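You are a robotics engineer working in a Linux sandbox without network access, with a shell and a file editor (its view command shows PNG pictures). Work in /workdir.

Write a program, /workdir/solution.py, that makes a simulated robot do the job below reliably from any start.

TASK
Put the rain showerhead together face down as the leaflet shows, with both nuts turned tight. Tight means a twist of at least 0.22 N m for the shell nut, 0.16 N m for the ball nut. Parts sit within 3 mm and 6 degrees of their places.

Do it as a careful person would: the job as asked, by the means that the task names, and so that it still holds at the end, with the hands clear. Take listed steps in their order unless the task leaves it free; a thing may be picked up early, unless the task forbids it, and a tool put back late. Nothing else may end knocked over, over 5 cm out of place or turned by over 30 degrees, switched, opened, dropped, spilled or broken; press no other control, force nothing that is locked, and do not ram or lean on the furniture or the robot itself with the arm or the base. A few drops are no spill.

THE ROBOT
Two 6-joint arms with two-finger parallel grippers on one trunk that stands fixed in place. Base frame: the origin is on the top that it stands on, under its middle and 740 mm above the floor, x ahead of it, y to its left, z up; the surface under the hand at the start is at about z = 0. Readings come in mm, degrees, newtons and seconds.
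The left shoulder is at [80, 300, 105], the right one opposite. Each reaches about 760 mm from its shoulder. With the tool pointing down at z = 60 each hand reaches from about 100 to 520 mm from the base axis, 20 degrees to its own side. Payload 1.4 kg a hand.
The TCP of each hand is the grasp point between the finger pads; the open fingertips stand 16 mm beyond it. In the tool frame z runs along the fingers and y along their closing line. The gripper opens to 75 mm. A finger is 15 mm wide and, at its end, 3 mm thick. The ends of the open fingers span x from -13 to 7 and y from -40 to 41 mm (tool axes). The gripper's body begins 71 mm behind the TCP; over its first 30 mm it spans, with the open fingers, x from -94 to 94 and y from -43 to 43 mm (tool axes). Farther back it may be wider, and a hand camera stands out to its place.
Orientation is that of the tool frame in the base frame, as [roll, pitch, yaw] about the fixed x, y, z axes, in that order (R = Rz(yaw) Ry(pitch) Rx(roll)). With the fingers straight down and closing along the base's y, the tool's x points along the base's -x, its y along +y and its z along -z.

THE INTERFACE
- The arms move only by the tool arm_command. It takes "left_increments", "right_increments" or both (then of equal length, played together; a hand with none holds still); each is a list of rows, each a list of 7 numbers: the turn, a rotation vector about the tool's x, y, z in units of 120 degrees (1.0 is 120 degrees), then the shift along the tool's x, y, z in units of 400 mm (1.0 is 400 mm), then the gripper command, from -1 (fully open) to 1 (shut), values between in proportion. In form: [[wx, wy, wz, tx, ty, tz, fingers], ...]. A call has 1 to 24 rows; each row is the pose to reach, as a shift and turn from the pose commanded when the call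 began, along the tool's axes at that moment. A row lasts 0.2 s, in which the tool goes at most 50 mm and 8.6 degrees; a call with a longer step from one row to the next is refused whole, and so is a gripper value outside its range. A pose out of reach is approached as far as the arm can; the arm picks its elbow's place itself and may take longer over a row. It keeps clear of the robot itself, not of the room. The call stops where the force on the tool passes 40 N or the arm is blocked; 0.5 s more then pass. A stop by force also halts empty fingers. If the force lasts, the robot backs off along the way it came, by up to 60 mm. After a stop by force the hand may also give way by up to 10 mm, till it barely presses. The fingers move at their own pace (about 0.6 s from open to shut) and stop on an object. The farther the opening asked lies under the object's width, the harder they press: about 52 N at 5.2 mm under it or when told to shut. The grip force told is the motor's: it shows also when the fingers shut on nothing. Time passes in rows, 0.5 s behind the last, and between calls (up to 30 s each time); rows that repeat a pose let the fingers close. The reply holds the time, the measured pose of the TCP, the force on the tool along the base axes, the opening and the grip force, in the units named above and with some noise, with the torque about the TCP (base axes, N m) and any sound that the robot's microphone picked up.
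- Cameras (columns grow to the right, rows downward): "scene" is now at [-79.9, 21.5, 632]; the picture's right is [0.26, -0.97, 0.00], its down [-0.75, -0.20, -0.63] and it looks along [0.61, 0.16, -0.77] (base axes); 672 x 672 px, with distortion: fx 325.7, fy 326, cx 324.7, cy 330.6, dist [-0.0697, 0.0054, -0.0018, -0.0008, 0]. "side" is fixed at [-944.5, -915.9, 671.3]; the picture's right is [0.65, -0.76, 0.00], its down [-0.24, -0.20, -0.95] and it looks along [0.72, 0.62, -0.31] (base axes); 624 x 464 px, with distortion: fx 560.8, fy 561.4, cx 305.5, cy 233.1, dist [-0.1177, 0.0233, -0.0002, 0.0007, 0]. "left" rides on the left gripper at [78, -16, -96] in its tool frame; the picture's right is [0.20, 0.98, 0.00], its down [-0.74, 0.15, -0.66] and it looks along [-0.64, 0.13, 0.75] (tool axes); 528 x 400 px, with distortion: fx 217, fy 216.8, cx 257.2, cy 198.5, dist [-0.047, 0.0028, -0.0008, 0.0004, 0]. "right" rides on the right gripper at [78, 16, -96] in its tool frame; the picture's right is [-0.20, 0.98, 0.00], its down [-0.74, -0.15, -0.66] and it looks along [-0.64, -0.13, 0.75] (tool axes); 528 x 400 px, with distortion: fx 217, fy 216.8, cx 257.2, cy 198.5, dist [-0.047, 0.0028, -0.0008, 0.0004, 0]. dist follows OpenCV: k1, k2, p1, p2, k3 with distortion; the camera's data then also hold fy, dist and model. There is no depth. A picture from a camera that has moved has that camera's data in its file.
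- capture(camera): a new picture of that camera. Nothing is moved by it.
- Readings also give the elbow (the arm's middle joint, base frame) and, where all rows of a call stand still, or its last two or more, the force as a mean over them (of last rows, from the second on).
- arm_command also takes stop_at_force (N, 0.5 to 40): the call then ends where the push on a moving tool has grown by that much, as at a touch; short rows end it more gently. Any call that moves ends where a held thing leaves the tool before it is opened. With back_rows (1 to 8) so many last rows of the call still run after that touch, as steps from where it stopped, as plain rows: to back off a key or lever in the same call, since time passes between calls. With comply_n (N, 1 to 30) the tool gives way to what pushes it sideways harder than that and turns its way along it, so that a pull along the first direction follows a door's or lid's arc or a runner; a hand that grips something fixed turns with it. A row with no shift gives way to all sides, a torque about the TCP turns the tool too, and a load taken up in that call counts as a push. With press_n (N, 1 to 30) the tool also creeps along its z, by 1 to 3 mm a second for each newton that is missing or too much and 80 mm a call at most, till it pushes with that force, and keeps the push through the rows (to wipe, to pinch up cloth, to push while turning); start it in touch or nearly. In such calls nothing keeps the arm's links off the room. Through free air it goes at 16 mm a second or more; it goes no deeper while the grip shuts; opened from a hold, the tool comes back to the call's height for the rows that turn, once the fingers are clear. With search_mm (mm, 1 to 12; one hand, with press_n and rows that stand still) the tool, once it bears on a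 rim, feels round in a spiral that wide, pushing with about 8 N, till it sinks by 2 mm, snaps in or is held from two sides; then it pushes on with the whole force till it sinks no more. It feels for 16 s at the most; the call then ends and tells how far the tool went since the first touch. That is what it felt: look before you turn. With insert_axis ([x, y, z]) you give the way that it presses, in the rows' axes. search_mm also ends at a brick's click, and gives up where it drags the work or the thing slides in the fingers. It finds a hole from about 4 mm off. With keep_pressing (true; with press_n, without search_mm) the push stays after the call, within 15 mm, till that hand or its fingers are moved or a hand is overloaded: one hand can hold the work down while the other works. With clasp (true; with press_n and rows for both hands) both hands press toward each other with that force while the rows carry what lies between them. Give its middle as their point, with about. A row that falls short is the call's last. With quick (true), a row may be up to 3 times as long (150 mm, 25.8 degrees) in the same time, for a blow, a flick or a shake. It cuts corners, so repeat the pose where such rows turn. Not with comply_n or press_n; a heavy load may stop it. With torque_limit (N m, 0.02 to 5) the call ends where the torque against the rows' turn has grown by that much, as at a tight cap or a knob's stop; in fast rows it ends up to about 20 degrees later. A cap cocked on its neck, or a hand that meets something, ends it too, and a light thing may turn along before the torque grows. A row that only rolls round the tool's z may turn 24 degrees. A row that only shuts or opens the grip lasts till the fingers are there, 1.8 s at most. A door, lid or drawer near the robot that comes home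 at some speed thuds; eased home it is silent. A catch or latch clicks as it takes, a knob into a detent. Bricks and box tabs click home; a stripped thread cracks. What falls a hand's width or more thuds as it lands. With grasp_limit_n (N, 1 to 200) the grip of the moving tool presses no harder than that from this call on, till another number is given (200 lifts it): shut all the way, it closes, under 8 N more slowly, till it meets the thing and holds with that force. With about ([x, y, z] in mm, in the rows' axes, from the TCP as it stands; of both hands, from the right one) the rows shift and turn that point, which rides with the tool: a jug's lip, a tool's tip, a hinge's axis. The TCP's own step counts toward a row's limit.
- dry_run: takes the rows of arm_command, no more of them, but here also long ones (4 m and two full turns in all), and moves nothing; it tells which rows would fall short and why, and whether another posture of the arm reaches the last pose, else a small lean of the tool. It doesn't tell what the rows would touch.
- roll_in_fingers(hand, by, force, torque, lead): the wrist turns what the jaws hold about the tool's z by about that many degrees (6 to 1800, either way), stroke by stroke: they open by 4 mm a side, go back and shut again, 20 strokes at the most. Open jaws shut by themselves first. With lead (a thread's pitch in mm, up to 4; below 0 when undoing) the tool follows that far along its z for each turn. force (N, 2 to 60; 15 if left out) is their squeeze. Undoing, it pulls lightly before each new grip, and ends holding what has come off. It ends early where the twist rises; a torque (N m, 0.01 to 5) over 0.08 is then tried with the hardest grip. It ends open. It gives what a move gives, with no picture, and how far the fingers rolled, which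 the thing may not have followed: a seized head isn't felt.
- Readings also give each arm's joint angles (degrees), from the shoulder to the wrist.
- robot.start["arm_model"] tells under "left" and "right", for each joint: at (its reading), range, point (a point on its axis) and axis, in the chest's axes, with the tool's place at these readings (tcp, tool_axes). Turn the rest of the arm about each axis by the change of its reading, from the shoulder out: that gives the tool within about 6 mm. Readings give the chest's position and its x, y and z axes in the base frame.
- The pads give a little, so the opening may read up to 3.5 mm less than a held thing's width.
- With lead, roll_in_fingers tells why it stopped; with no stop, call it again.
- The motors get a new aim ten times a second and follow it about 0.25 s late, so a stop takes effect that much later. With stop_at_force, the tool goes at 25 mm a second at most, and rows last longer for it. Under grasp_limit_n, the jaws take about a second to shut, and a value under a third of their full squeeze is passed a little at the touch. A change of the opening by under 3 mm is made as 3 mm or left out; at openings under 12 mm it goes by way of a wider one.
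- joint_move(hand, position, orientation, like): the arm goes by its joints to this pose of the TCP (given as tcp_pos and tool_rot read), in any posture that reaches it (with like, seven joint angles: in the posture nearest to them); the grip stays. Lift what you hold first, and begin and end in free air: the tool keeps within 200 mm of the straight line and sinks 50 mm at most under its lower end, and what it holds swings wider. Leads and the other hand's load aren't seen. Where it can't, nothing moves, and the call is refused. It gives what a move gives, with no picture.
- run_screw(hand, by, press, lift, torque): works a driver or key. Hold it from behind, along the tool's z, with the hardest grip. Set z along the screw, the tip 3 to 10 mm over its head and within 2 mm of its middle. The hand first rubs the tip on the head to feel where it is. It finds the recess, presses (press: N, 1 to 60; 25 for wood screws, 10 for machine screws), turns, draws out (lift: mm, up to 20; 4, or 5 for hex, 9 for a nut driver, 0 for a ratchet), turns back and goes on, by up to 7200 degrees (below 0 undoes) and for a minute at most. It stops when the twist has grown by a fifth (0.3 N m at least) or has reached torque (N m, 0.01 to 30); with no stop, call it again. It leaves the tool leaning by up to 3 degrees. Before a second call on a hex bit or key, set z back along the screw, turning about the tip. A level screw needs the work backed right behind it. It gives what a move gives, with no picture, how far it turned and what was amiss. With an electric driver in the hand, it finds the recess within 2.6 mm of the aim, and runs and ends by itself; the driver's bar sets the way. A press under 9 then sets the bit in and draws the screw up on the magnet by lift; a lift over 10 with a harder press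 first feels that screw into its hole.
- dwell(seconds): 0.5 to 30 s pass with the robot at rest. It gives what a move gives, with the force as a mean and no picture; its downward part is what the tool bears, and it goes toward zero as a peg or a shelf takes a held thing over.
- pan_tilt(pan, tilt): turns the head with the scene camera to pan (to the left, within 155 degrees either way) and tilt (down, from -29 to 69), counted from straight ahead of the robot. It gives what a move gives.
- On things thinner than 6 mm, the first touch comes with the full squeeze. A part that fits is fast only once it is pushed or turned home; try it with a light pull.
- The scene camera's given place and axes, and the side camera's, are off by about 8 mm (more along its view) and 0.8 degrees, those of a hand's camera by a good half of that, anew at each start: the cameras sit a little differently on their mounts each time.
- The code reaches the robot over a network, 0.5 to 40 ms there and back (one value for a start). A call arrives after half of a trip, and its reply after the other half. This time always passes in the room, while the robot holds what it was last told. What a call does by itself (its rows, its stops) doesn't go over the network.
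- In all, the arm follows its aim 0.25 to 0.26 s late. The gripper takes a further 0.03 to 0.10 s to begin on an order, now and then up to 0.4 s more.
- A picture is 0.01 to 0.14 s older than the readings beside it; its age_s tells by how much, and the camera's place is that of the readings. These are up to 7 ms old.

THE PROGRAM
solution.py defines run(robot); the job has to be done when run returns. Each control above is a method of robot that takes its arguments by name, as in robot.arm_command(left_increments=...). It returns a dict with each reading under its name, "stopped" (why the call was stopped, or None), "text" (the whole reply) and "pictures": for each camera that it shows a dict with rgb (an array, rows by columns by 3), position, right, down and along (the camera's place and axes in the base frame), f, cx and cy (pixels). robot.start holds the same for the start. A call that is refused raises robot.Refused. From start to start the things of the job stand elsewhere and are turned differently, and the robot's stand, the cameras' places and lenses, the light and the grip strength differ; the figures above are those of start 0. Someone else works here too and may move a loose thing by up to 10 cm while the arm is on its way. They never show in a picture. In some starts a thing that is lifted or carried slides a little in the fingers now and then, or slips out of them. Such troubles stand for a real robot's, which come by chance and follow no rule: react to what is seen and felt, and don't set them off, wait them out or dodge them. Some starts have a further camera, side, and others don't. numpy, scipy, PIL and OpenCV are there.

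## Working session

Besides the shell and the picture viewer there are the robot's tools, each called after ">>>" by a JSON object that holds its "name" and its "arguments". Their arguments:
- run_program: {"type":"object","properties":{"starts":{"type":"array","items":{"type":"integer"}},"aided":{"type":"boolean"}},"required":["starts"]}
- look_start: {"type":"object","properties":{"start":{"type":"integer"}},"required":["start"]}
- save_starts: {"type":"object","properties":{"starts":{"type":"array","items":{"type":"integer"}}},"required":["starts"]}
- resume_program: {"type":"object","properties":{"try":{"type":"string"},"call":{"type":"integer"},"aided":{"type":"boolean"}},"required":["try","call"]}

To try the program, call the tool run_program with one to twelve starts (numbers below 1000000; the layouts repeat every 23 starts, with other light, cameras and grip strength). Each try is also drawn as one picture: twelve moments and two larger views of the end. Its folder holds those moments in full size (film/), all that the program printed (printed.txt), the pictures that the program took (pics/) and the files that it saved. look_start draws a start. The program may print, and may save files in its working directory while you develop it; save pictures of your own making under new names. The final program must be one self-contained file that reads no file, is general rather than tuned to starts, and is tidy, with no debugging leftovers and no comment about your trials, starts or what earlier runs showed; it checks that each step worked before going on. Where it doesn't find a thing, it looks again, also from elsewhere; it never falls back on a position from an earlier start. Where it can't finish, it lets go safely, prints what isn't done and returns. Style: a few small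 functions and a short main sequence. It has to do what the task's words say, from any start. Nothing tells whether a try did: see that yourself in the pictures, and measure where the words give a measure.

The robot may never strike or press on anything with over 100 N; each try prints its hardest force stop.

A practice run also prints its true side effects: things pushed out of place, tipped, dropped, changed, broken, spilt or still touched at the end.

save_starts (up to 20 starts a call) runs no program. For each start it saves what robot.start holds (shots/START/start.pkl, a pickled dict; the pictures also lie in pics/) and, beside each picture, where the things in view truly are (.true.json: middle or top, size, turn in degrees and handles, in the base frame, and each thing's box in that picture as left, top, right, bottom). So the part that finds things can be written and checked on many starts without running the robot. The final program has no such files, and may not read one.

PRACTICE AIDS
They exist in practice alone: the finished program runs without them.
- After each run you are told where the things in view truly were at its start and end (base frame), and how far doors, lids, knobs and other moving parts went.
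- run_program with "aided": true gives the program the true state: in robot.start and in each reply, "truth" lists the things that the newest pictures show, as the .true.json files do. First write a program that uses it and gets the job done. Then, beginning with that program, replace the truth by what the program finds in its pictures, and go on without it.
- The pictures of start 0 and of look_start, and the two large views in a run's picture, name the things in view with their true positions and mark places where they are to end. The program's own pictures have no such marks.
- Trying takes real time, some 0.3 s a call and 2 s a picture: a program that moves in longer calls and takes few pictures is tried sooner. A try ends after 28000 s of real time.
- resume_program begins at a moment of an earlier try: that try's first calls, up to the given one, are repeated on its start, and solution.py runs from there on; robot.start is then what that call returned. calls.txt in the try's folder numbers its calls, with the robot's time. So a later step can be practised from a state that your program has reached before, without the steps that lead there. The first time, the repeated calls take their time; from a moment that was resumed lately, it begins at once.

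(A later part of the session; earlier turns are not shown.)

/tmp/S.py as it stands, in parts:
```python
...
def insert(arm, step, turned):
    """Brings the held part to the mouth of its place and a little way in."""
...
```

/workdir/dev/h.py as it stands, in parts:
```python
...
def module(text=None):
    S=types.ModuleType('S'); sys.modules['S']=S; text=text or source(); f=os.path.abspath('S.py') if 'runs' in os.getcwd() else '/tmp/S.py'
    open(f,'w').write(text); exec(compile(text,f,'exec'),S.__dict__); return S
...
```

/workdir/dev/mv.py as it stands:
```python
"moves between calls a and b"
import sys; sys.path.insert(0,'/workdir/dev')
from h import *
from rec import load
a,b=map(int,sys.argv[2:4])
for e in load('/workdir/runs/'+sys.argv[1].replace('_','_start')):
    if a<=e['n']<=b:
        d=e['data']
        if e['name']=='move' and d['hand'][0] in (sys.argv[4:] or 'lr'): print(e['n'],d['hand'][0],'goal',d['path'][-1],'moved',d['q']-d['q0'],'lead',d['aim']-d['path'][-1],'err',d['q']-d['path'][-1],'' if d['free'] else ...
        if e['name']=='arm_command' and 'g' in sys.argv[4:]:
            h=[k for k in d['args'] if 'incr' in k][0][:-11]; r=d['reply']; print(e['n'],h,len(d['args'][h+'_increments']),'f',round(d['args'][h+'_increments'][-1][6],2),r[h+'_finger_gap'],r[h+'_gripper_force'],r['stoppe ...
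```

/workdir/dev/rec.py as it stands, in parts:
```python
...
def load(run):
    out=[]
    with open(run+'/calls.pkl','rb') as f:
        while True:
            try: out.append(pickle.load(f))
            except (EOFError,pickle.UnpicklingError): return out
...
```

```bash
cd /workdir/dev && cat h.py
```

```text
"dev harness: tracing, truth comparison, checkpoints"
import os; os.environ['OMP_NUM_THREADS']=os.environ['OPENBLAS_NUM_THREADS']='1'
import sys,pickle,time,glob,traceback,types,numpy as np,cv2
sys.path[:0]=['/workdir/dev']
from rec import Rec
cv2.setNumThreads(1)
np.set_printoptions(precision=1,suppress=True,linewidth=200)
def source():
    import re
    return '\n'.join(re.sub(r'^from [a-z]_\w+ import \*\n','',open(f).read(),flags=re.M) for f in sorted(glob.glob('/workdir/src/?_*.py')))
def module(text=None):
    S=types.ModuleType('S'); sys.modules['S']=S; text=text or source(); f=os.path.abspath('S.py') if 'runs' in os.getcwd() else '/tmp/S.py'
    open(f,'w').write(text); exec(compile(text,f,'exec'),S.__dict__); return S
G=types.SimpleNamespace(depth=0,r=None,f=None,clock=0,truth={})
def say(*a):
    print(f'{G.r.n:4d}{G.clock:5.0f} '+' '*G.depth+' '.join(map(short,a)),file=G.f,flush=True)
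def short(a):
    if isinstance(a,np.ndarray): return str(a[:3,3] if a.shape==(4,4) else a if a.size<10 else '..')
    if isinstance(a,float): return f'{a:.2f}'
    if hasattr(a,'mouth'): return a.name.replace(' ','_')
    if isinstance(a,(tuple,list)): return '('+','.join(map(short,a[:5]))+')'
    if hasattr(a,'hand'): return a.hand[0].upper()
    if hasattr(a,'name') and isinstance(a.name,str): return a.name.replace(' ','_')
    return str(a) if isinstance(a,(str,int,bool,type(None),np.bool_,np.integer)) else '.'
def trace(owner,name,before=False,extra=None):
    fn=getattr(owner,name,None)
    if fn is None: return
    def w(*a,**k):
        if before: say('>'+name,*a,*k.values())
        G.depth+=1; n=G.r.n
        try: r=fn(*a,**k)
        except Exception as e:
            G.depth-=1
            if not getattr(e,'told',0): say('!'+name,repr(e)); e.told=1
            raise
        G.depth-=1
        if not before or r is not None or extra: say(name,*([] if before else [*a,*k.values()]),'=',r,f'[{G.r.n-n}]',*(extra(*a,**k) if extra else []))
        return r
    setattr(owner,name,w)
def true(part):
    T=[t for t in G.r.truth or [] if t['name']==part.name]
    if not T: return None
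    c=part.pose()[:3]@np.r_[part.shape.middle,1]; return min(T,key=lambda t:np.linalg.norm(c-t['centre']))
def cmp(part):
    t=true(part); c=part.pose()[:3]@np.r_[part.shape.middle,1]; tilt=np.degrees(np.arccos(min(1,part.pose()[2,2])))
    return f"{part.name}: est {c} tilt {tilt:.1f}"+(f" true {np.array(t['centre']).astype(int)} y{t['yaw']:.0f} t{t['tilt']}" if t else '')
def rel(part):
    t,p=true(part),true(part.world.plate)
    if not(t and p): return 'no truth'
    return f"TRUE r {np.linalg.norm(np.subtract(t['centre'],p['centre'])[:2]):.1f} z {t['foot_top_z']} y{t['yaw']:.0f} t{t['tilt']} plate {p['centre'][:2]} y{p['yaw']:.0f}"
def hook(S,robot):
    r=G.r=Rec(robot); G.f=open('trace.txt','w'); G.S=S
    call=S.Arm.call
    def c(s,control,**k):
        G.reply=rep=call(s,control,**k); G.clock=rep['clock']
        for l in rep['text'].split('\n'):
            if not l.startswith(('left_','right_','clock','chest','head','left joints','right joints')): say('TEXT',l)
        return rep
    S.Arm.call=c
    follow=S.Arm.follow
    def fo(s,path,free=True,**k):
        q0,a0=s.q,s.aim; res=follow(s,path,free,**k)
        r.note('move',dict(hand=s.hand,q0=q0,a0=a0,path=np.array(path),aim=s.aim,q=s.q,free=free,load=s.load and s.load.name)); return res
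    S.Arm.follow=fo
    match=S.World.match; G.ms=[]
    def m(s,pic,cam,part,*a,**k):
        f=match(s,pic,cam,part,*a,**k)
        if f: G.ms.append((part,f))
        return f
    S.World.match=m
    observe=S.World.observe
    def o(s,pic,cam,parts,*a,**k):
        G.ms=[]; seen=observe(s,pic,cam,parts,*a,**k)
        if parts: say('look',cam.parent if hasattr(cam.parent,'hand') else 'S',*[f"{'' if p in seen else '#'}{p.name.split()[0][:2]}{p.name.split()[1][:4]}:{f.agreement:.2f}/{f.surprise:.0f}"+(f'/c{f.colour:.1f}' if f.colour<.8 else '') for p,f in G.ms])
        r.note('seen',[(p.name,p in seen,f.T,f.marks.astype(np.float32),f.agreement) for p,f in G.ms]); return seen
    S.World.observe=o
    trace(S.Arm,'poise',extra=lambda s,T,p,*a,**k:[s.wrist_correction(T,p)[1]])
    trace(S.Arm,'dip',extra=lambda s,T,p,*a,**k:[s.wrist_correction(T,p)[1],np.array(G.reply[s.hand+'_wrist_force']),cmp(s.load) if s.load else ''])
    trace(S.Arm,'press',extra=lambda s,T,p,*a,**k:[s.wrist_correction(T,p)[1],cmp(s.load) if s.load else ''])
    trace(S.Arm,'shut',extra=lambda s,f:[s.gap,G.reply[s.hand+'_gripper_force']])
    trace(S.Arm,'travel',extra=lambda s,T:[s.position()-T[:3,3]])
    for n in 'take_hold ease_home set_down insert slide_home push_seal fit screw move survey search drag_nearer recover inspect'.split(): trace(S,n,True)
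    for n in 'choose_grasp'.split(): trace(S,n)
    trace(S,'find_in_place',extra=lambda p,s:[S.misfit(p,s),rel(p)])
    trace(S,'wring',extra=lambda a,*_:['Mz',G.reply[a.hand+'_moment'][2],'tip',S.apply(a.pose(),S.TIP),a.gap,rel(a.world.assembly()[-1])])
    cl=S.check_load
    def ck(arm):
        G.ms=[]; T=arm.load.T; cl(arm); say('load',*[f"{'' if f.good else '#'}{f.agreement:.2f}/{f.surprise:.0f}/{len(f.marks)}" for p,f in G.ms],S.difference(T,arm.load.T))
        r.note('seen',[(p.name,f.good,f.T,f.marks.astype(np.float32),f.agreement) for p,f in G.ms[-1:]])
    S.check_load=ck
    forget=S.Part.forget
    def fg(p):
        if sys._getframe(1).f_code.co_name in('sight','find_in_place'): say('FORGET',cmp(p)); checkpoint(p.world,'dump',True)
        forget(p)
    S.Part.forget=fg
    trace(S,'watch',extra=lambda a,h:[a.camera.position()-a.world.plate.position()])
    disc=S.discover
    def d(eye,*a,**k):
        m=eye.world.missing(); disc(eye,*a,**k); r.note('cam',eye.camera.pose())
        for p in m:
            if p.known: say('FOUND',cmp(p))
    S.discover=d
    return r
def checkpoint(world,tag='',pics=False):
    class P(pickle.Pickler):
        def persistent_id(s,o): return 'robot' if o is G.r else 'none' if isinstance(o,G.S.Picture) and not pics else ('shape',[k for k,v in G.S.SHAPES.items() if v is o][0]) if isinstance(o,G.S.Shape) and any(v is o for v in G.S.SHAPES.values()) else None
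    P(open(f'{"dump" if pics else "ck"}_{G.r.n}.pkl','wb')).dump(world); say('CHECKPOINT',G.r.n,tag)
def restore(f):
    class U(pickle.Unpickler):
        def persistent_load(s,i): return G.r if i=='robot' else None if i=='none' else sys.modules['S'].SHAPES[i[1]]
    if G.r: G.r.n=int(f.split('_')[-1][:-4])
    return U(open(f,'rb')).load()
def aided_world(S,r):
    w=S.World(); arms=[S.Arm(w,r,h) for h in S.BASES]; T=list(r.truth)
    def more():
        for t in r.truth:
            if not any(u['name']==t['name'] and (t['name']!='nozzle pad' or S.norm(np.subtract(u['centre'],t['centre']))<40) for u in T): T.append(t)
    for a in arms: a.set_aim(a.q-[0,4,0,0,0,0]); S.calibrate_mount(a); more()
    for a in arms: S.rest(a); a.look(); more()
    for t in T:
        p=S.Part(w,t['name']); p.known=True; w.parts.append(p); p.reset(S.upright(np.array(t['centre'])*[1,1,0],t['yaw']),[1,1,.1,.05,.05,2])
        if t['name']=='face plate': w.plate=p
    for a in arms:
        for az,tw,lean,rad in ((40,-40,5,230),(25,50,20,260),(-15,20,0,230),(10,-50,20,280)):
            a.travel(S.pointing(a.base+S.heading(az*a.inward)*rad+S.UP*140,(az+tw)*a.inward,lean))
            a.look(*sorted([p for p in w.parts if S.norm(p.position()-a.camera.position())<480],key=lambda p:(p.shape.colour in(None,'black'),S.norm(p.position()-a.camera.position()))))
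        S.rest(a); say(a,a.errors[0],a.parent.T[:3,3]-a.base)
    return w
def refresh(part):
    t=[t for t in G.r.truth if t['name']==part.name]
    if t and np.linalg.norm(np.subtract(t[0]['centre'][:2],part.position()[:2]))>15: part.reset(G.S.upright(np.array(t[0]['centre'])*[1,1,0],t[0]['yaw']),[1,1,.1,.05,.05,2]); say('refreshed',part)
```

```bash
cd /workdir/dev && ./T 047_60 435 475 220; python mv.py 047_60 440 475; cat rec.py; python - <<'E'
import sys; sys.path.insert(0,'/workdir/dev')
from h import *
from rec import load
S=module()
for e in load('/workdir/runs/047_start60'):
    if 447<=e['n']<=455 and e['name'] in('arm_command','joint_move'):
        d=e['data']; r=d['reply']; print(e['n'],e['name'],r['left_tcp_pos'],r['left_joint angles'] if 'left_joint angles' in r else [ (k,r[k]) for k in r if 'joint' in k and 'left' in k],r['left_wrist_force'],r['stopped'], {k:v for k,v in d['args'].items() if 'incr' not in k})
E
```

```text
 435 518 look R faplat:0.73/2 nopad:0.62/1/c0.5 nopad:0.65/1/c0.8 nopad:0.61/24/c0.6 nopad:0.78/16/c0.7 #nopad:0.76/0/c0.3 nopad:0.68/1/c0.6 spdisc:0.84/1
 443 530 press L [230. 0.2 50. ] [0. 0. 16.] 22 = -1.13 [2] [0.1 0.4 -0.2] 
 444 532 >inspect L stem_seal stem_seal
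 446 533 look L faplat:0.58/3 nopad:0.71/5 nopad:0.73/7 nopad:0.74/2 spdisc:0.79/1
 447 533 look R faplat:0.82/3 #nopad:0.74/1/c0.4 nopad:0.68/1/c0.7 nopad:0.62/22/c0.5 #nopad:0.63/1/c0.3 #nopad:0.76/1/c0.2 #nopad:0.25/16/c0.6 spdisc:0.81/3
 447 533 find_in_place stem_seal stem_seal [0] (0.29,-0.69,1.09) TRUE r 1.0 z [26.0, 34.0] y78 t0 plate [229.0, 0.0] y-180
 447 533 CHECKPOINT 447 back shell
 447 533 >fit back_shell back_shell
 447 533 choose_grasp back_shell (15,25,0,35,-10) . = (200,0,0,None) [0]
 447 533 >move back_shell .
 447 533 >drag_nearer back_shell
 448 540 travel R [249.3 -316.6 140. ] [1] [-0.9 -0.4 0. ]
 449 543 travel L [249.3 316.6 140. ] [1] [-2.4 -1.2 -0.3]
 450 547 shut L 20 [1] 0.00 0.10
 453 554 !travel Trouble('something is in the way of the left arm')
 453 554 >recover . back_shell
 465 570 travel L [249.3 316.6 140. ] [1] [-0.3 -0.5 -0.4]
 467 570 look S spdisc:0.97/1
 467 570 >search .
 467 570 >fit back_shell back_shell
 467 570 choose_grasp back_shell (15,25,0,35,-10) . = (200,0,0,None) [0]
 467 570 >move back_shell .
 467 570 >drag_nearer back_shell
 468 574 shut L 20 [1] 0.00 0.00
 471 580 !travel Trouble('something is in the way of the left arm')
 471 580 >recover . back_shell
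 473 586 travel L [249.3 316.6 140. ] [1] [-1. -0.7 0.5]

441 l goal [-60.1  29.3  85.   68.4  -2.6   2.6] moved [ -0.2  -0.6   9.5 -10.   -0.3  -0. ] lead [-0.1  0.9  1.4 -1.1 -0.6  0.1] err [ 0.  -1.9 -0.6  1.2  0.1 -0.1] contact
445 l goal [-60.   28.2  82.2  71.9  -2.2   2.4] moved [ 0.1 -1.2 -2.4  3.5  0.1  0.1] lead [ 0.1 -1.7 -0.6  0.5  0.1  0.1] err [ 0.  -0.5  0.9 -0.5  0.1  0. ] 
448 r goal [ -5.7 -20.5 116.2  70.8  -1.3  -1.5] moved [ -1.7   9.2 -11.6  18.2  30.   46.2] lead [-0.3  0.5 -1.1  0.9  0.8  0.8] err [-0.1 -0.1  0.1  0.1 -0.  -0.1] 
449 l goal [  3.4 -15.1 113.8  74.4  -2.8   0.4] moved [ 63.1 -43.1  31.2   3.   -1.   -3. ] lead [ 0.4 -1.   1.4  0.7 -0.6 -0.4] err [-0.2 -0.4  0.4  0.2 -0.2 -1. ] 
464 l goal [  8.9  83.6  13.8  18.    0.7 -86.8] moved [ 0.   0.5 -1.6  1.9  0.  -0.1] lead [ 0.2 -1.9  1.4  1.3  0.1  0.3] err [ 0.   0.4 -0.1  0.5  0.  -0.1] 
465 l goal [  3.2 -15.1 113.8  74.4  -2.8   0.4] moved [ -5.8 -99.3 100.4  55.7  -3.4  87.1] lead [-0.1 -1.1  1.3  0.5 -0.5  0.7] err [-0.  -0.3  0.3 -0.2  0.1 -0.1] 
473 l goal [  3.2 -15.1 113.8  74.4  -2.8   0.4] moved [ -6.  -98.5  97.2  61.4  -3.4  86.9] lead [-0.1 -1.1  1.2  0.5 -0.5  0.7] err [-0.1 -0.7  0.4 -0.2  0.1 -0.1] 
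"""dev only: wraps the robot and logs every call"""
import pickle, time
class Rec:
    def __init__(s,robot):
        s._r=robot; s.start=robot.start; s.Refused=robot.Refused; s.n=0; s.truth=robot.start.get('truth')
        s.f=open('calls.pkl','wb'); s.t0=time.time(); s.note('start',s._slim(robot.start))
    def _slim(s,r):
        d={k:v for k,v in r.items() if k!='pictures'}
        d['pictures']={c:{k:v for k,v in p.items() if k!='rgb'} for c,p in r.get('pictures',{}).items()}
        return d
    def note(s,tag,data):
        pickle.dump(dict(n=s.n,name=tag,data=data,t=time.time()-s.t0),s.f); s.f.flush()
    def __getattr__(s,name):
        fn=getattr(s._r,name)
        def call(**kw):
            s.n+=1
            r=fn(**kw)
            if r.get('truth') is not None: s.truth=r['truth']
            s.note(name,dict(args=kw,reply=s._slim(r)))
            for p in r.get('pictures',{}).values(): p['n']=s.n
            return r
        return call
def load(run):
    out=[]
    with open(run+'/calls.pkl','rb') as f:
        while True:
            try: out.append(pickle.load(f))
            except (EOFError,pickle.UnpicklingError): return out
def pics(run,want=None):
    "pictures with the last readings before them"
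    import cv2,glob,os
    files=sorted(glob.glob(run+'/pics/*.png'),key=lambda f:int(os.path.basename(f).split('_')[0])); files=[f for f in files if not os.path.basename(f).startswith('000_')]
    L=load(run); last=L[0]['data']; out=[]; hist=[last]; tag=None; files=files[-sum(e['name']=='capture' for e in L):]
    for e in L[1:]:
        if e['name']=='tag': tag=e['data']
        if not isinstance(e['data'],dict) or 'reply' not in e['data']: continue
        r=e['data']['reply']
        if 'clock' in r: last=r; hist.append(r)
        if e['name']=='capture':
            c=e['data']['args']['camera']; p=dict(r['pictures'][c]); p['n']=e['n']
            f=files[len(out)]; assert c in os.path.basename(f)
            if want is None or want(e['n'],tag,c): p['rgb']=cv2.imread(f)[...,::-1].copy()
            out.append(dict(cam=c,pic=p,read=last,hist=hist[-12:],file=f,truth=r.get('truth'),n=e['n'],tag=tag))
    return out
448 arm_command [237.1, 10.1, 70.7] [59.9, 27.6, 0.0, 83.0, 71.6, 92.1, -2.4] [0.0, 2.1, -3.3] None {'quick': True}
449 arm_command [244.3, 318.6, 138.1] [-3.1, -15.5, 0.0, 114.2, 74.6, 93.1, 0.6] [3.8, -2.2, 3.0] None {'quick': True}
450 arm_command [244.3, 318.7, 138.2] [-3.1, -15.5, 0.0, 114.2, 74.6, 93.1, 0.6] [3.0, -0.3, 1.8] None {'grasp_limit_n': 20}
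451 arm_command [810.1, 372.8, 39.4] [-9.0, 84.0, 0.0, 18.1, 12.1, 89.3, 86.5] [-2.9, -0.8, 1.1] None {'quick': True}
452 joint_move [810.1, 372.9, 39.2] [-9.0, 84.0, 0.0, 18.1, 12.1, 89.4, 86.6] [-4.2, -0.7, 0.7] None {'hand': 'left', 'position': [809.2689011190893, 375.40925875306823, 32.7355647811701], 'orientation': [-114.96266505278393, 2.2220668801524703, -82.75453156383303]}
453 joint_move [810.5, 372.1, 40.6] [-9.0, 84.0, 0.0, 18.0, 12.1, 89.4, 86.5] [-2.5, -1.4, 1.0] None {'hand': 'left', 'position': [810.1000000000001, 372.9, 39.19999999999996], 'orientation': [-114.20000000000002, 2.8999999999999977, -83.0]}
454 arm_command [810.5, 372.1, 40.6] [-9.0, 84.0, 0.0, 18.0, 12.1, 89.4, 86.5] [-2.6, -0.6, 0.7] None {'grasp_limit_n': 200}
455 arm_command [806.0, 371.8, 41.4] [-9.0, 83.0, 0.0, 18.1, 15.0, 89.4, 86.5] [0.6, -0.5, -4.8] None {'quick': True}
```

```bash
cd /workdir/dev && ./T 047_42 228 366 200 | grep -v "look" | head -70; python - <<'E'
import sys; sys.path.insert(0,'/workdir/dev')
from h import *
from rec import load
S=module()
for e in load('/workdir/runs/047_start42'):
    if 310<=e['n']<=366 and e['name'] in('arm_command','joint_move'):
        d=e['data']; r=d['reply']; print(e['n'],e['name'],r['left_tcp_pos'],r['left_joint angles'],r['left_wrist_force'], [k[0] for k,v in d['args'].items() if 'incr' in k])
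E
```

```text
 230 281 choose_grasp nozzle_pad (15,25,0,35,-10) . = (20.65,-38.31,0,L) [14]
 230 281 >take_hold nozzle_pad (20.65,-38.31,0,L)
 231 285 travel R [249.3 -316.6 140. ] [1] [-0.7 0.1 0.9]
 232 288 travel L [77.1 148.9 63.2] [1] [-0.4 2.4 -0.2]
 234 289 FORGET nozzle pad: est [76.6 158.1 9.7] tilt 0.0 true [-3 161 10] y-97 t0
 234 289 CHECKPOINT 234 dump
 234 289 !take_hold Trouble('the nozzle pad is not where it was')
 234 289 >recover . nozzle_pad
 237 294 travel L [249.3 316.6 140. ] [1] [-0.3 0.7 0.7]
 242 295 FOUND nozzle pad: est [-4.6 163.8 9.7] tilt 0.0 true [-3 161 10] y-97 t0
 242 295 >search .
 242 295 >fit nozzle_pad nozzle_pad
 242 295 choose_grasp nozzle_pad (15,25,0,35,-10) . = (25.93,-4.92,35,L) [0]
 242 295 >take_hold nozzle_pad (25.93,-4.92,35,L)
 243 300 travel L [383.7 180.7 63.2] [1] [-0.3 -2.4 0.3]
 250 307 dip L [382.7 181.4 27. ] [2.9 0. 16. ] = 0.77 [1] [0.9 -0.1 -0.6] [-1.6 1.7 1. ] 
 251 310 shut L 6 [1] 12.10 6.50
 251 310 take_hold = L [9]
 253 311 load 0.95/1/68 [-0.2 0.5 -0.1 0.9 0.5 -0.1]
 254 316 travel L [172.7 11.3 56.8] [1] [0.9 0.8 -1.1]
 255 319 travel R [360.2 -69.6 98.9] [1] [0.7 0.2 0.3]
 255 319 watch R 9 [1] [93.9 -199.3 132.2]
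 256 319 load 0.87/0/67 [0. 0. -0.1 -0. -0.1 0.2]
 257 319 >insert L nozzle_pad 240
 259 321 load 0.86/0/68 [-0. 0.1 0.1 0.2 0. 0. ]
 263 325 dip L [173.1 11.7 36.1] [8.8 -0.1 27. ] 8 = -6.05 [1] [-6.5 0.3 0. ] [-1.1 3.6 3.9] nozzle pad: est [177.2 7. 12.5] tilt 1.0 true [176 4 13] y180 t0
 264 325 load 0.84/1/35 [-0.2 0.1 0.2 1. 1. 0.7]
 265 325 >slide_home L nozzle_pad 240
 267 328 press L [173.7 11.5 29.6] [8.9 -0.1 26.1] 7 = -0.64 [2] [1. -1.8 0.2] nozzle pad: est [177. 7.4 12.9] tilt 0.4 true [176 4 13] y180 t0
 268 329 >inspect L nozzle_pad nozzle_pad
 271 331 find_in_place nozzle_pad nozzle_pad [0] (1.63,0.36,1.57) TRUE r 50.0 z [3.0, 23.0] y-180 t0 plate [226.0, 3.0] y0
 271 331 CHECKPOINT 271 nozzle pad
 271 331 >fit nozzle_pad nozzle_pad
 271 331 choose_grasp nozzle_pad (15,25,0,35,-10) . = (41.74,-29.26,15,R) [0]
 271 331 >take_hold nozzle_pad (41.74,-29.26,15,R)
 272 336 travel L [249.3 316.6 140. ] [1] [0.1 0.9 -0.1]
 273 340 travel R [388.4 -204.8 66.4] [1] [-0.6 -0.1 -0.7]
 279 345 dip R [388.5 -205.4 27.1] [1.2 0. 16. ] = 0.62 [1] [0.6 0.4 0.4] [-2.4 -0.6 0.4] 
 280 348 shut R 6 [1] 12.10 8.10
 280 348 take_hold = R [9]
 282 350 load 0.84/1/56 [0.6 0.1 0. 0.6 -0.6 0.4]
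 283 354 travel R [247.4 45.5 57.3] [1] [1. -0.4 -0.4]
 284 358 travel L [417.4 214.8 106. ] [1] [0.9 -0.6 0.2]
 284 358 watch L 9 [1] [152.4 325.4 132.4]
 285 358 load 0.77/0/43 [0.1 -0.1 0.1 -0.2 0.2 -0.1]
 286 358 >insert R nozzle_pad 120
 288 359 load 0.80/1/41 [-0.1 0. 0. -0. 0.1 -0. ]
 293 364 dip R [244.9 43.6 37.4] [3.1 -0.1 28.8] 8 = -5.87 [1] [-6.2 1.4 -0. ] [-2.3 -3.7 0.8] nozzle pad: est [248.4 46.6 12.6] tilt 1.0 true [250 45 14] y60 t2
 294 364 load 0.81/1/28 [-0. -0.1 0.2 -0.5 0.7 -0.2]
 295 364 >slide_home R nozzle_pad 120
 297 368 press R [244.8 43.6 30.8] [3.4 0.1 28.1] 7 = -1.02 [2] [-0.6 -0.3 0.1] nozzle pad: est [247.6 46.5 11.9] tilt 0.7 true [250 45 13] y60 t0
 298 368 >inspect R nozzle_pad nozzle_pad
 301 370 find_in_place nozzle_pad nozzle_pad [0] (1.16,0.44,0.59) TRUE r 48.4 z [3.0, 23.0] y60 t0 plate [226.0, 3.0] y0
 301 370 CHECKPOINT 301 nozzle pad
 301 370 >fit nozzle_pad nozzle_pad
 313 370 choose_grasp nozzle_pad (15,25,0,35,-10) . = (16.04,-160.33,0,L) [12]
 313 370 >take_hold nozzle_pad (16.04,-160.33,0,L)
 314 375 travel R [249.3 -316.6 140. ] [1] [0.8 1.3 1. ]
 316 380 TEXT left hand out of reach, approached as far as the arm can: row 6 (row 6: the arm would meet the robot's body; short by 6.0 mm and 1.0 degrees)
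 317 380 !travel Trouble('the left arm refused: it found no way there; nothing moved')
 317 380 >recover . nozzle_pad
 320 387 travel L [249.3 316.6 140. ] [2] [0.8 2.2 2.4]
 323 388 >search .
 323 388 >fit nozzle_pad nozzle_pad
 340 388 choose_grasp nozzle_pad (15,25,0,35,-10) . = (31.11,-160.32,0,L) [17]
 340 388 >take_hold nozzle_pad (31.11,-160.32,0,L)
 342 394 TEXT left hand out of reach, approached as far as the arm can: row 5 (row 5: the arm would meet the robot's body; short by 11.0 mm and 4.0 degrees)
 343 395 !travel Trouble('the left arm stopped: out of reach')
 343 395 >recover . nozzle_pad
 345 401 travel L [249.3 316.6 140. ] [1] [-1.1 -0.6 -1.7]
314 arm_command [422.4, 206.8, 107.6] [4.1, 13.1, 0.0, 96.4, 57.8, 52.8, -71.8] [-7.6, 0.4, -2.5] ['r']
315 arm_command [220.3, 97.1, 186.8] [42.9, -7.6, 0.0, 97.6, 79.2, 63.3, -63.3] [3.2, -2.6, 3.3] ['l']
316 arm_command [-3.0, 94.3, 189.6] [109.7, -14.0, 0.0, 101.0, 81.2, 83.5, -41.6] [-0.3, -4.3, 3.3] ['l']
318 arm_command [-1.7, 95.1, 189.6] [110.1, -14.1, 0.0, 101.2, 81.2, 84.6, -40.5] [0.8, -5.1, 3.9] ['l']
319 arm_command [253.3, 323.7, 145.3] [-7.1, -18.5, 0.0, 114.5, 71.6, 89.6, -0.9] [4.2, 1.0, 3.5] ['l']
320 joint_move [253.6, 314.6, 143.0] [-4.6, -18.4, 0.0, 115.0, 71.4, 89.8, 0.8] [1.7, 1.5, 2.8] []
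321 arm_command [253.5, 314.3, 142.9] [-4.5, -18.4, 0.0, 115.0, 71.4, 90.0, 1.3] [1.2, 2.9, 2.9] ['r']
341 arm_command [138.3, 109.8, 192.1] [70.7, -15.7, 0.0, 101.8, 80.3, 88.5, -20.3] [-1.2, 4.2, -4.0] ['l']
342 arm_command [-2.8, 96.8, 194.5] [112.1, -15.5, 0.0, 101.2, 80.2, 88.1, -33.0] [2.1, 1.7, -2.1] ['l']
343 joint_move [-2.4, 96.6, 194.6] [112.1, -15.5, 0.0, 101.3, 80.2, 88.2, -33.1] [0.1, -0.1, 0.7] []
344 arm_command [-2.3, 96.6, 194.6] [112.1, -15.5, 0.0, 101.3, 80.2, 88.2, -33.1] [0.8, 0.3, -0.6] ['l']
345 arm_command [251.5, 312.7, 138.8] [-4.0, -17.6, 0.0, 115.3, 71.7, 89.7, 0.2] [4.6, -0.6, 2.3] ['l']
346 arm_command [252.7, 312.5, 139.1] [-4.0, -17.6, 0.0, 115.3, 71.5, 89.7, 0.1] [4.2, -0.1, 3.4] ['r']
361 arm_command [-32.4, 113.1, 190.4] [107.6, -15.5, 0.0, 102.5, 81.1, 88.4, 37.4] [0.9, -2.8, 2.9] ['l']
363 arm_command [-32.5, 113.1, 190.4] [107.6, -15.5, 0.0, 102.5, 81.1, 88.4, 37.5] [0.8, -4.0, 3.5] ['l']
364 arm_command [-32.5, 113.1, 190.4] [107.6, -15.5, 0.0, 102.5, 81.1, 88.4, 37.5] [0.9, -3.7, 2.2] ['l']
366 arm_command [-32.5, 113.1, 190.4] [107.6, -15.5, 0.0, 102.5, 81.1, 88.4, 37.5] [1.1, -3.1, 2.2] ['r']
```

```bash
cd /workdir && ls runs/047_start42 runs/047_start42/film | head -50; cat dev/selfc.py | head -40; cat dev/probe2.py
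```

```text
runs/047_start42:
S.py
calls.pkl
calls.txt
ck_0.pkl
ck_142.pkl
ck_183.pkl
ck_216.pkl
ck_271.pkl
ck_301.pkl
dump_234.pkl
film
film.png
pics
printed.txt
solution.py
trace.txt

runs/047_start42/film:
00_0s.png
01_19s.png
02_50s.png
03_71s.png
04_94s.png
05_121s.png
06_168s.png
07_211s.png
08_262s.png
09_298s.png
10_403s.png
11_442s.png
import sys; sys.path.insert(0,'/workdir/dev')
from h import *
import re
from scipy.optimize import least_squares
S=module(); globals().update({k:v for k,v in vars(S).items() if k[0]!='_'})
o=pickle.load(open('/workdir/dev/probe.pkl','rb')); B={'base':[],'pole':[],'arm':[]}; OK=[]; k=0
while k<len(o):
    h,qs,oa,oq,t=o[k]; k+=1
    if 'meet' not in t:
        if 'every' in t: OK+=[(q,oa) for q in qs[-6:]]
        continue
    h,qs,oa,oq,t=o[k]; k+=1
    m=re.search(r'row (\d+)',t); q=qs[int(m[1])-1] if m else qs[-1]; t=t if m else o[k-2][4]
    p=forward(q)[:3,3]; B['arm' if 'other arm' in t else 'base' if norm(p[:2])<norm((p+BASES[h])[:2]) else 'pole'].append((q,oa))
print({k:len(v) for k,v in B.items()})
FR=lambda q:pose(BASES['right'])@forward(q); FL=lambda q:pose(BASES['left'])@forward(q)
if __name__=='__main__':
  rng=np.random.default_rng(0)
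  for name in B:
    TR=np.array([FR(q) for q,_ in B[name]]); TL=np.array([FL(q) for _,q in B[name]])
    for n in (1,2,3):
        def res(x):
            s=x[:4*n].reshape(n,4); c=np.einsum('tij,nj->tni',TR[:,:3,:3],s[:,:3])+TR[:,None,:3,3]
            if name=='arm':
                d=np.einsum('tij,nj->tni',TL[:,:3,:3],s[:,:3]*[1,-1,1])+TL[:,None,:3,3]
                return (norm(c[:,:,None]-d[:,None])-s[:,3,None]-s[:,3]).min((1,2))
            return (norm(c[...,:2]-(BASES['right'][:2] if name=='base' else 0)-x[-2:]*0)-s[:,3]).min(1)
        best=min((least_squares(res,np.r_[(np.array([-20,0,-80,70])+rng.normal(size=(n,4))*[40,5,50,10]).ravel(),0,0],loss='soft_l1',f_scale=2,max_nfev=60) for _ in range(12)),key=lambda r:r.cost)
        print(name,n,best.x[:4*n].reshape(n,4).round().tolist(),np.percentile(best.fun,[2,16,84,98]))
from h import *
S=module(); globals().update({k:v for k,v in vars(S).items() if k[0]!='_' and k!='run'})
def run(robot):
    w=World(); L,R=[Arm(w,robot,h) for h in BASES]; rest(L); rest(R); out=[]
    for sw in (0,40,80):
        R.follow(eased(R.q,joints_for(pointing(heading(sw)*200+UP*130,sw-50*(sw>60),-5))))
        for tw in range(-105,106,15):
            for lean in (-30,-20,-10,0,15,25):
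                for z in (18,45,85):
                    qs=[joints_for(pointing(heading(sw)*r+UP*z,sw+tw,lean)) for r in np.linspace(200,86,20)]
                    qs=[*np.linspace(R.aim,qs[0],6)[1:-1],*qs]
                    st=np.array([difference(forward(R.aim),forward(q)) for q in qs])
                    try: t=robot.dry_run(right_increments=np.c_[st[:,3:]/120,st[:,:3]/400,np.full(24,-.3)].tolist())['text']
                    except robot.Refused as e: t='REFUSED '+str(e)
                    out.append((sw,tw,lean,z,qs,t))
        pickle.dump(out,open('/workdir/dev/probe2.pkl','wb'))
```

```bash
cd /workdir && grep -l "left the tool" runs/04[1-7]*/trace.txt; for f in $(grep -l "left the tool" runs/04[1-7]*/trace.txt); do echo == $f; grep -B7 -A0 "TEXT.*left the tool" $f | grep -v "look\|poise" | sed 's/  */ /g' | cut -c1-170; done; ls -d runs/04[1-7]* | wc -l
```

```text
runs/041_start0/trace.txt
runs/044_start13/trace.txt
runs/045_start8/trace.txt
runs/046_start22/trace.txt
runs/046_start3/trace.txt
runs/047_start26/trace.txt
runs/047_start45/trace.txt
== runs/041_start0/trace.txt
 309 399 >fit nozzle_pad nozzle_pad
 309 399 choose_grasp nozzle_pad (15,25,0,35) . = (59.80,40.82,35,R) [0]
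 309 399 >take_hold nozzle_pad (59.80,40.82,35,R)
 310 403 travel L [249.3 316.6 140. ] = None [1] [ 0.1 -0.1 1.4]
 311 407 travel R [503.2 -87.1 61.7] = None [1] [-0.7 -2.5 3.2]
 314 411 TEXT stopped in row 4 (right hand): the held thing left the tool; the commanded pose is now the measured one
== runs/044_start13/trace.txt
 310 402 dip L [204. 496.9 21.3] [ 1.2 0. 16. ] = -0.06 [1] [-0.2 0.9 -0.2] [-1.6 -3.7 0.2] 
 311 404 shut L 30 = None [1] 38.60 27.10
 311 404 take_hold = L [8]
 314 406 TEXT stopped in row 1 (left hand): the held thing left the tool; the commanded pose is now the measured one
--
 517 675 dip L [225.9 343.8 20.4] [ 1.2 0. 16. ] = -0.66 [1] [-0.8 0.3 -0.4] [-2.1 0.3 -0.7] 
 518 676 shut L 50 = None [1] 40.60 53.40
 518 676 take_hold = L [9]
 519 679 TEXT stopped in row 4 (left hand): the held thing left the tool; the commanded pose is now the measured one
== runs/045_start8/trace.txt
 401 505 dip R [489.8 -43.1 19.6] [ 1.2 15.4 16. ] = 4.50 [1] [ 4.6 0. -0.3] [-2.6 -2.6 -0.7] 
 402 507 dip R [489.8 -43.1 19.6] [ 1.2 15.4 16. ] = 3.23 [1] [ 3.3 0. -0.2] [-6.8 -4.6 -0.4] 
 403 508 dip R [489.8 -43.1 19.6] [ 1.2 15.4 16. ] = 3.23 [1] [ 3.3 0.1 -0.2] [-3.1 -3. 0.4] 
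 404 510 shut R 10 = None [1] 4.40 9.40
 404 510 take_hold = R [12]
 405 512 TEXT stopped in row 4 (right hand): the held thing left the tool; the commanded pose is now the measured one
== runs/046_start22/trace.txt
 146 202 dip R [225.1 -1.9 95. ] [ 1.4 0. 19.6] 9 = -7.58 [1] [-7.6 -0.1 -0.1] [-3.4 -4.1 1. ] jet ring: est [226.3 0.5 72.3] tilt 1.4 true [226 0 74] y111 t21
 147 202 load 0.42/8/103 [-0.1 -0.4 -0.7 -0.9 3.9 -0.1]
 148 202 >slide_home R jet_ring 60
 149 205 TEXT stopped in row 10 (right hand): the held thing left the tool; the commanded pose is now the measured one
--
 211 279 dip R [227.1 0.4 87.3] [-0.8 0.1 11.4] 9 = -6.09 [1] [-6.1 0.1 0.2] [-3.1 -7. 0.9] jet ring: est [226.6 -0.1 73.9] tilt 1.4 true [227 1 75] y112 t16
 212 279 load #0.51/27/107 0.48/6/107 0.59/11/110 [0. 0. 0. 0. 0. 0.]
 213 279 >slide_home R jet_ring 100
 214 282 TEXT stopped in row 8 (right hand): the held thing left the tool; the commanded pose is now the measured one
== runs/046_start3/trace.txt
 742 999 dip L [607.4 239.4 38.5] [ 2.9 0. 16. ] = -1.16 [1] [-1. -0.4 -0.5] [-6.1 0.4 0.7] 
 743 1001 shut L 25 = None [1] 19.80 22.00
 743 1001 take_hold = L [10]
 744 1003 TEXT stopped in row 4 (left hand): the held thing left the tool; the commanded pose is now the measured one
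== runs/047_start26/trace.txt
 133 188 dip R [225.4 -4.8 99.3] [-1.6 -0.7 24.4] 9 = -4.05 [1] [-4. -0.4 0.2] [-1.5 -3.8 1.7] jet ring: est [229.6 -0.4 75.9] tilt 0.8 true [226 -4 81] y135 t3
 135 191 press R [225.4 -4.8 99.3] [-1.6 -0.7 24.4] 6 = -3.86 [2] [-3.6 -0.4 0.2] jet ring: est [229.7 -0.4 76.3] tilt 0.8 true [226 -4 81] y135 t3
 136 191 load 0.70/1/99 0.70/0/99 0.70/0/99 [ 0.2 0.2 -0. 1.5 -0.7 -0.3]
 137 191 >slide_home R jet_ring 80
 138 194 TEXT stopped in row 10 (right hand): the held thing left the tool; the commanded pose is now the measured one
--
 682 935 dip R [ 533.1 -147.9 22.4] [ 1.2 0. 16. ] = 3.57 [1] [ 3.7 -0.3 0.4] [4.3 0.6 2.2] 
 683 937 dip R [ 533.1 -147.9 22.4] [ 1.2 0. 16. ] = 2.76 [1] [ 2.9 -0.6 0.6] [ 0.5 -0.1 2.2] 
 684 938 dip R [ 533.1 -147.9 22.4] [ 1.2 0. 16. ] = 2.71 [1] [ 2.8 -0.7 0.5] [-3.9 -1.2 2.5] 
 685 940 dip R [ 533.1 -147.9 22.4] [ 1.2 0. 16. ] = 2.21 [1] [ 2.3 -0.7 0.4] [-3.7 -0.5 1.8] 
 686 942 shut R 15 = None [1] 16.80 13.00
 686 942 take_hold = R [14]
 688 944 load 0.66/3/59 0.67/1/59 0.67/0/59 [-0.2 0.3 -1.4 0.4 1.4 0. ]
 690 952 TEXT stopped in row 15 (right hand): the held thing left the tool; the commanded pose is now the measured one
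== runs/047_start45/trace.txt
 525 629 dip L [429.9 429.4 41.5] [ 2.1 0. 16. ] = -1.44 [1] [-1.6 0.5 0.3] [-4.4 -1.6 0.3] 
 526 631 shut L 40 = None [1] 40.90 35.40
 526 631 take_hold = L [10]
 528 632 load 0.68/1/160 0.68/0/160 0.69/0/160 [ 0.9 0.4 -0. 0.1 -0.3 0. ]
 529 635 TEXT stopped in row 8 (left hand): the held thing left the tool; the commanded pose is now the measured one
49
```

```bash
cd /workdir/dev && python - <<'E'
import sys; sys.path.insert(0,'/workdir/dev')
from h import *
from rec import load
S=module()
for run,a,b,name,h in (('047_start26',682,712,'flow limiter','right'),('047_start26',132,152,'jet ring','right'),('047_start45',522,548,'back shell','left')):
  print(run,name)
  for e in load('/workdir/runs/'+run):
    if a<=e['n']<=b and isinstance(e['data'],dict) and 'reply' in e['data']:
        d=e['data']; r=d['reply']; t=[(t['centre'],t['tilt']) for t in r.get('truth') or [] if t['name']==name]
        if e['name']!='dry_run' and (t or h+'_increments' in d['args']): print(e['n'],e['name'],r.get('clock'),r.get(h+'_tcp_pos'),r.get(h+'_finger_gap'),t,[l for l in r['text'].split('\n') if 'sound' in l or 'thud' in l])
E
```

```text
047_start26 flow limiter
682 arm_command 935.3 [535.3, -146.5, 30.1] 38.1 [([536.0, -149.0, 6.0], 0)] []
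683 arm_command 936.8 [534.9, -146.5, 29.2] 38.1 [([536.0, -149.0, 6.0], 0)] []
684 arm_command 938.3 [534.9, -147.2, 29.0] 38.1 [([536.0, -149.0, 6.0], 0)] []
685 arm_command 939.9 [534.9, -147.3, 28.5] 38.1 [([536.0, -149.0, 6.0], 0)] []
686 arm_command 942.4 [534.7, -147.1, 27.7] 16.8 [([536.0, -148.0, 6.0], 0)] []
687 arm_command 943.7 [533.8, -147.7, 56.6] 16.8 [([535.0, -148.0, 34.0], 0)] []
688 capture None None None [([535.0, -148.0, 34.0], 0)] []
689 arm_command 948.1 [336.7, -209.4, 76.0] 16.8 [([338.0, -210.0, 54.0], 1)] []
690 arm_command 952.2 [219.6, -8.1, 121.0] 0.0 [([113.0, -269.0, 6.0], 180)] []
691 joint_move 953.0 [219.9, -8.3, 121.0] 0.0 [([113.0, -269.0, 6.0], 180)] []
692 arm_command 954.1 [219.9, -8.3, 121.0] 0.0 [([113.0, -269.0, 6.0], 180)] []
693 arm_command 955.2 [220.0, -8.4, 121.0] 11.9 [([113.0, -269.0, 6.0], 180)] []
694 arm_command 957.1 [220.3, -9.2, 161.8] 11.9 [([113.0, -269.0, 6.0], 180)] []
695 arm_command 959.9 [248.1, -315.5, 140.0] 11.9 [([113.0, -269.0, 6.0], 180)] []
696 pan_tilt 961.0 [247.2, -315.3, 139.9] 11.9 [([113.0, -269.0, 6.0], 180)] []
697 capture None None None [([113.0, -269.0, 6.0], 180)] []
698 pan_tilt 962.1 [247.2, -315.2, 139.9] 11.9 [([113.0, -269.0, 6.0], 180)] []
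699 capture None None None [([113.0, -269.0, 6.0], 180)] []
700 pan_tilt 963.8 [247.2, -315.2, 139.9] 11.9 [([113.0, -269.0, 6.0], 180)] []
701 capture None None None [([113.0, -269.0, 6.0], 180)] []
702 pan_tilt 965.9 [247.2, -315.2, 139.9] 11.9 [([113.0, -269.0, 6.0], 180)] []
703 capture None None None [([113.0, -269.0, 6.0], 180)] []
704 arm_command 968.3 [247.2, -315.2, 139.9] 11.9 [([113.0, -269.0, 6.0], 180)] []
705 arm_command 970.6 [264.5, -142.7, 138.0] 74.9 [([113.0, -269.0, 6.0], 180)] []
706 capture None None None [([113.0, -269.0, 6.0], 180)] []
707 capture None None None [([113.0, -269.0, 6.0], 180)] []
708 arm_command 973.9 [265.4, -142.2, 138.6] 74.9 [([113.0, -269.0, 6.0], 180)] []
709 arm_command 976.0 [249.0, -316.4, 142.6] 74.9 [([113.0, -269.0, 6.0], 180)] []
710 pan_tilt 977.5 [248.2, -316.1, 142.9] 74.9 [([113.0, -269.0, 6.0], 180)] []
711 capture None None None [([113.0, -269.0, 6.0], 180)] []
712 pan_tilt 979.2 [248.2, -316.1, 142.9] 74.9 [([113.0, -269.0, 6.0], 180)] []
047_start26 jet ring
132 arm_command 186.7 [223.3, 3.6, 106.4] 42.0 [([226.0, -3.0, 89.0], 2)] []
133 arm_command 188.2 [223.0, 3.3, 98.3] 42.0 [([226.0, -4.0, 81.0], 3)] []
134 arm_command 190.0 [222.8, 3.3, 98.6] 42.0 [([226.0, -4.0, 81.0], 3)] []
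135 arm_command 191.1 [223.1, 3.3, 98.8] 42.0 [([226.0, -4.0, 81.0], 3)] []
136 capture None None None [([226.0, -4.0, 81.0], 3)] []
137 capture None None None [([226.0, -4.0, 81.0], 3)] []
138 arm_command 194.3 [223.3, 0.3, 43.8] 43.8 [([226.0, -6.0, 73.0], 49)] []
139 joint_move 195.0 [223.7, -0.0, 43.9] 43.8 [([226.0, -6.0, 73.0], 49)] []
140 arm_command 196.0 [223.7, -0.0, 43.9] 43.8 [([226.0, -6.0, 73.0], 49)] []
141 arm_command 198.9 [223.7, -0.0, 43.9] 43.8 [([226.0, -6.0, 73.0], 49)] []
142 joint_move 199.7 [223.7, -0.0, 43.9] 43.8 [([226.0, -6.0, 73.0], 49)] []
143 arm_command 202.8 [225.3, -2.1, 162.9] 43.8 [([226.0, -6.0, 193.0], 44)] []
144 arm_command 206.4 [365.6, -105.5, 48.9] 43.8 [([365.0, -108.0, 80.0], 45)] []
145 capture None None None [([365.0, -108.0, 80.0], 45)] []
146 arm_command 208.1 [366.8, -104.4, 30.2] 43.8 [([366.0, -107.0, 61.0], 46)] []
147 arm_command 209.7 [365.4, -105.2, 23.2] 43.8 [([366.0, -107.0, 54.0], 45)] []
148 arm_command 210.8 [365.4, -105.2, 23.2] 61.9 [([383.0, -93.0, 4.0], 0)] []
149 arm_command 212.5 [366.6, -104.8, 56.6] 61.9 [([383.0, -93.0, 4.0], 0)] []
150 capture None None None [([383.0, -93.0, 4.0], 0)] []
151 arm_command 213.8 [365.9, -105.4, 56.4] 73.8 [([383.0, -93.0, 4.0], 0)] []
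152 arm_command 215.3 [365.7, -105.4, 71.5] 73.8 [([383.0, -93.0, 4.0], 0)] []
047_start45 back shell
522 capture None None None [([437.0, 425.0, 17.0], 0)] []
523 arm_command 626.0 [434.0, 432.1, 57.9] 61.7 [([437.0, 425.0, 17.0], 0)] []
524 arm_command 627.1 [433.5, 432.4, 57.5] 61.7 [([437.0, 425.0, 17.0], 0)] []
525 arm_command 628.7 [432.2, 432.1, 48.5] 61.7 [([437.0, 425.0, 17.0], 0)] []
526 arm_command 630.9 [433.9, 432.0, 49.9] 40.9 [([438.0, 425.0, 17.0], 0)] []
527 arm_command 632.2 [431.8, 430.7, 66.5] 40.9 [([435.0, 425.0, 32.0], 1)] []
528 capture None None None [([435.0, 424.0, 32.0], 1)] []
529 arm_command 634.6 [418.2, 424.9, 119.8] 16.4 [([437.0, 408.0, 17.0], 0)] []
530 joint_move 635.4 [421.2, 425.8, 118.5] 0.0 [([437.0, 408.0, 17.0], 0)] []
531 arm_command 636.5 [421.2, 425.7, 118.5] 0.0 [([437.0, 408.0, 17.0], 0)] []
532 arm_command 637.7 [421.3, 425.6, 118.5] 12.1 [([437.0, 408.0, 17.0], 0)] []
533 arm_command 640.1 [253.3, 311.1, 143.9] 12.1 [([437.0, 408.0, 17.0], 0)] []
534 pan_tilt 641.6 [252.5, 311.0, 143.6] 12.1 [([437.0, 408.0, 17.0], 0)] []
535 capture None None None [([437.0, 408.0, 17.0], 0)] []
536 pan_tilt 642.8 [252.5, 311.0, 143.6] 12.1 [([437.0, 408.0, 17.0], 0)] []
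537 capture None None None [([437.0, 408.0, 17.0], 0)] []
538 pan_tilt 644.6 [252.5, 311.0, 143.6] 12.1 [([437.0, 408.0, 17.0], 0)] []
539 capture None None None [([437.0, 408.0, 17.0], 0)] []
540 pan_tilt 646.8 [252.5, 311.0, 143.6] 12.1 [([437.0, 408.0, 17.0], 0)] []
541 capture None None None [([437.0, 408.0, 17.0], 0)] []
542 arm_command 649.4 [259.3, 136.4, 132.7] 75.1 [([437.0, 408.0, 17.0], 0)] []
543 arm_command 651.7 [260.2, 136.1, 133.1] 75.1 [([437.0, 408.0, 17.0], 0)] []
544 capture None None None [([437.0, 408.0, 17.0], 0)] []
545 capture None None None [([437.0, 408.0, 17.0], 0)] []
546 arm_command 657.4 [254.7, 313.9, 143.7] 75.1 [([437.0, 408.0, 17.0], 0)] []
547 arm_command 659.5 [254.3, 314.0, 143.4] 75.1 [([437.0, 408.0, 17.0], 0)] []
548 joint_move 660.3 [254.3, 314.0, 143.4] 75.1 [([437.0, 408.0, 17.0], 0)] []
```

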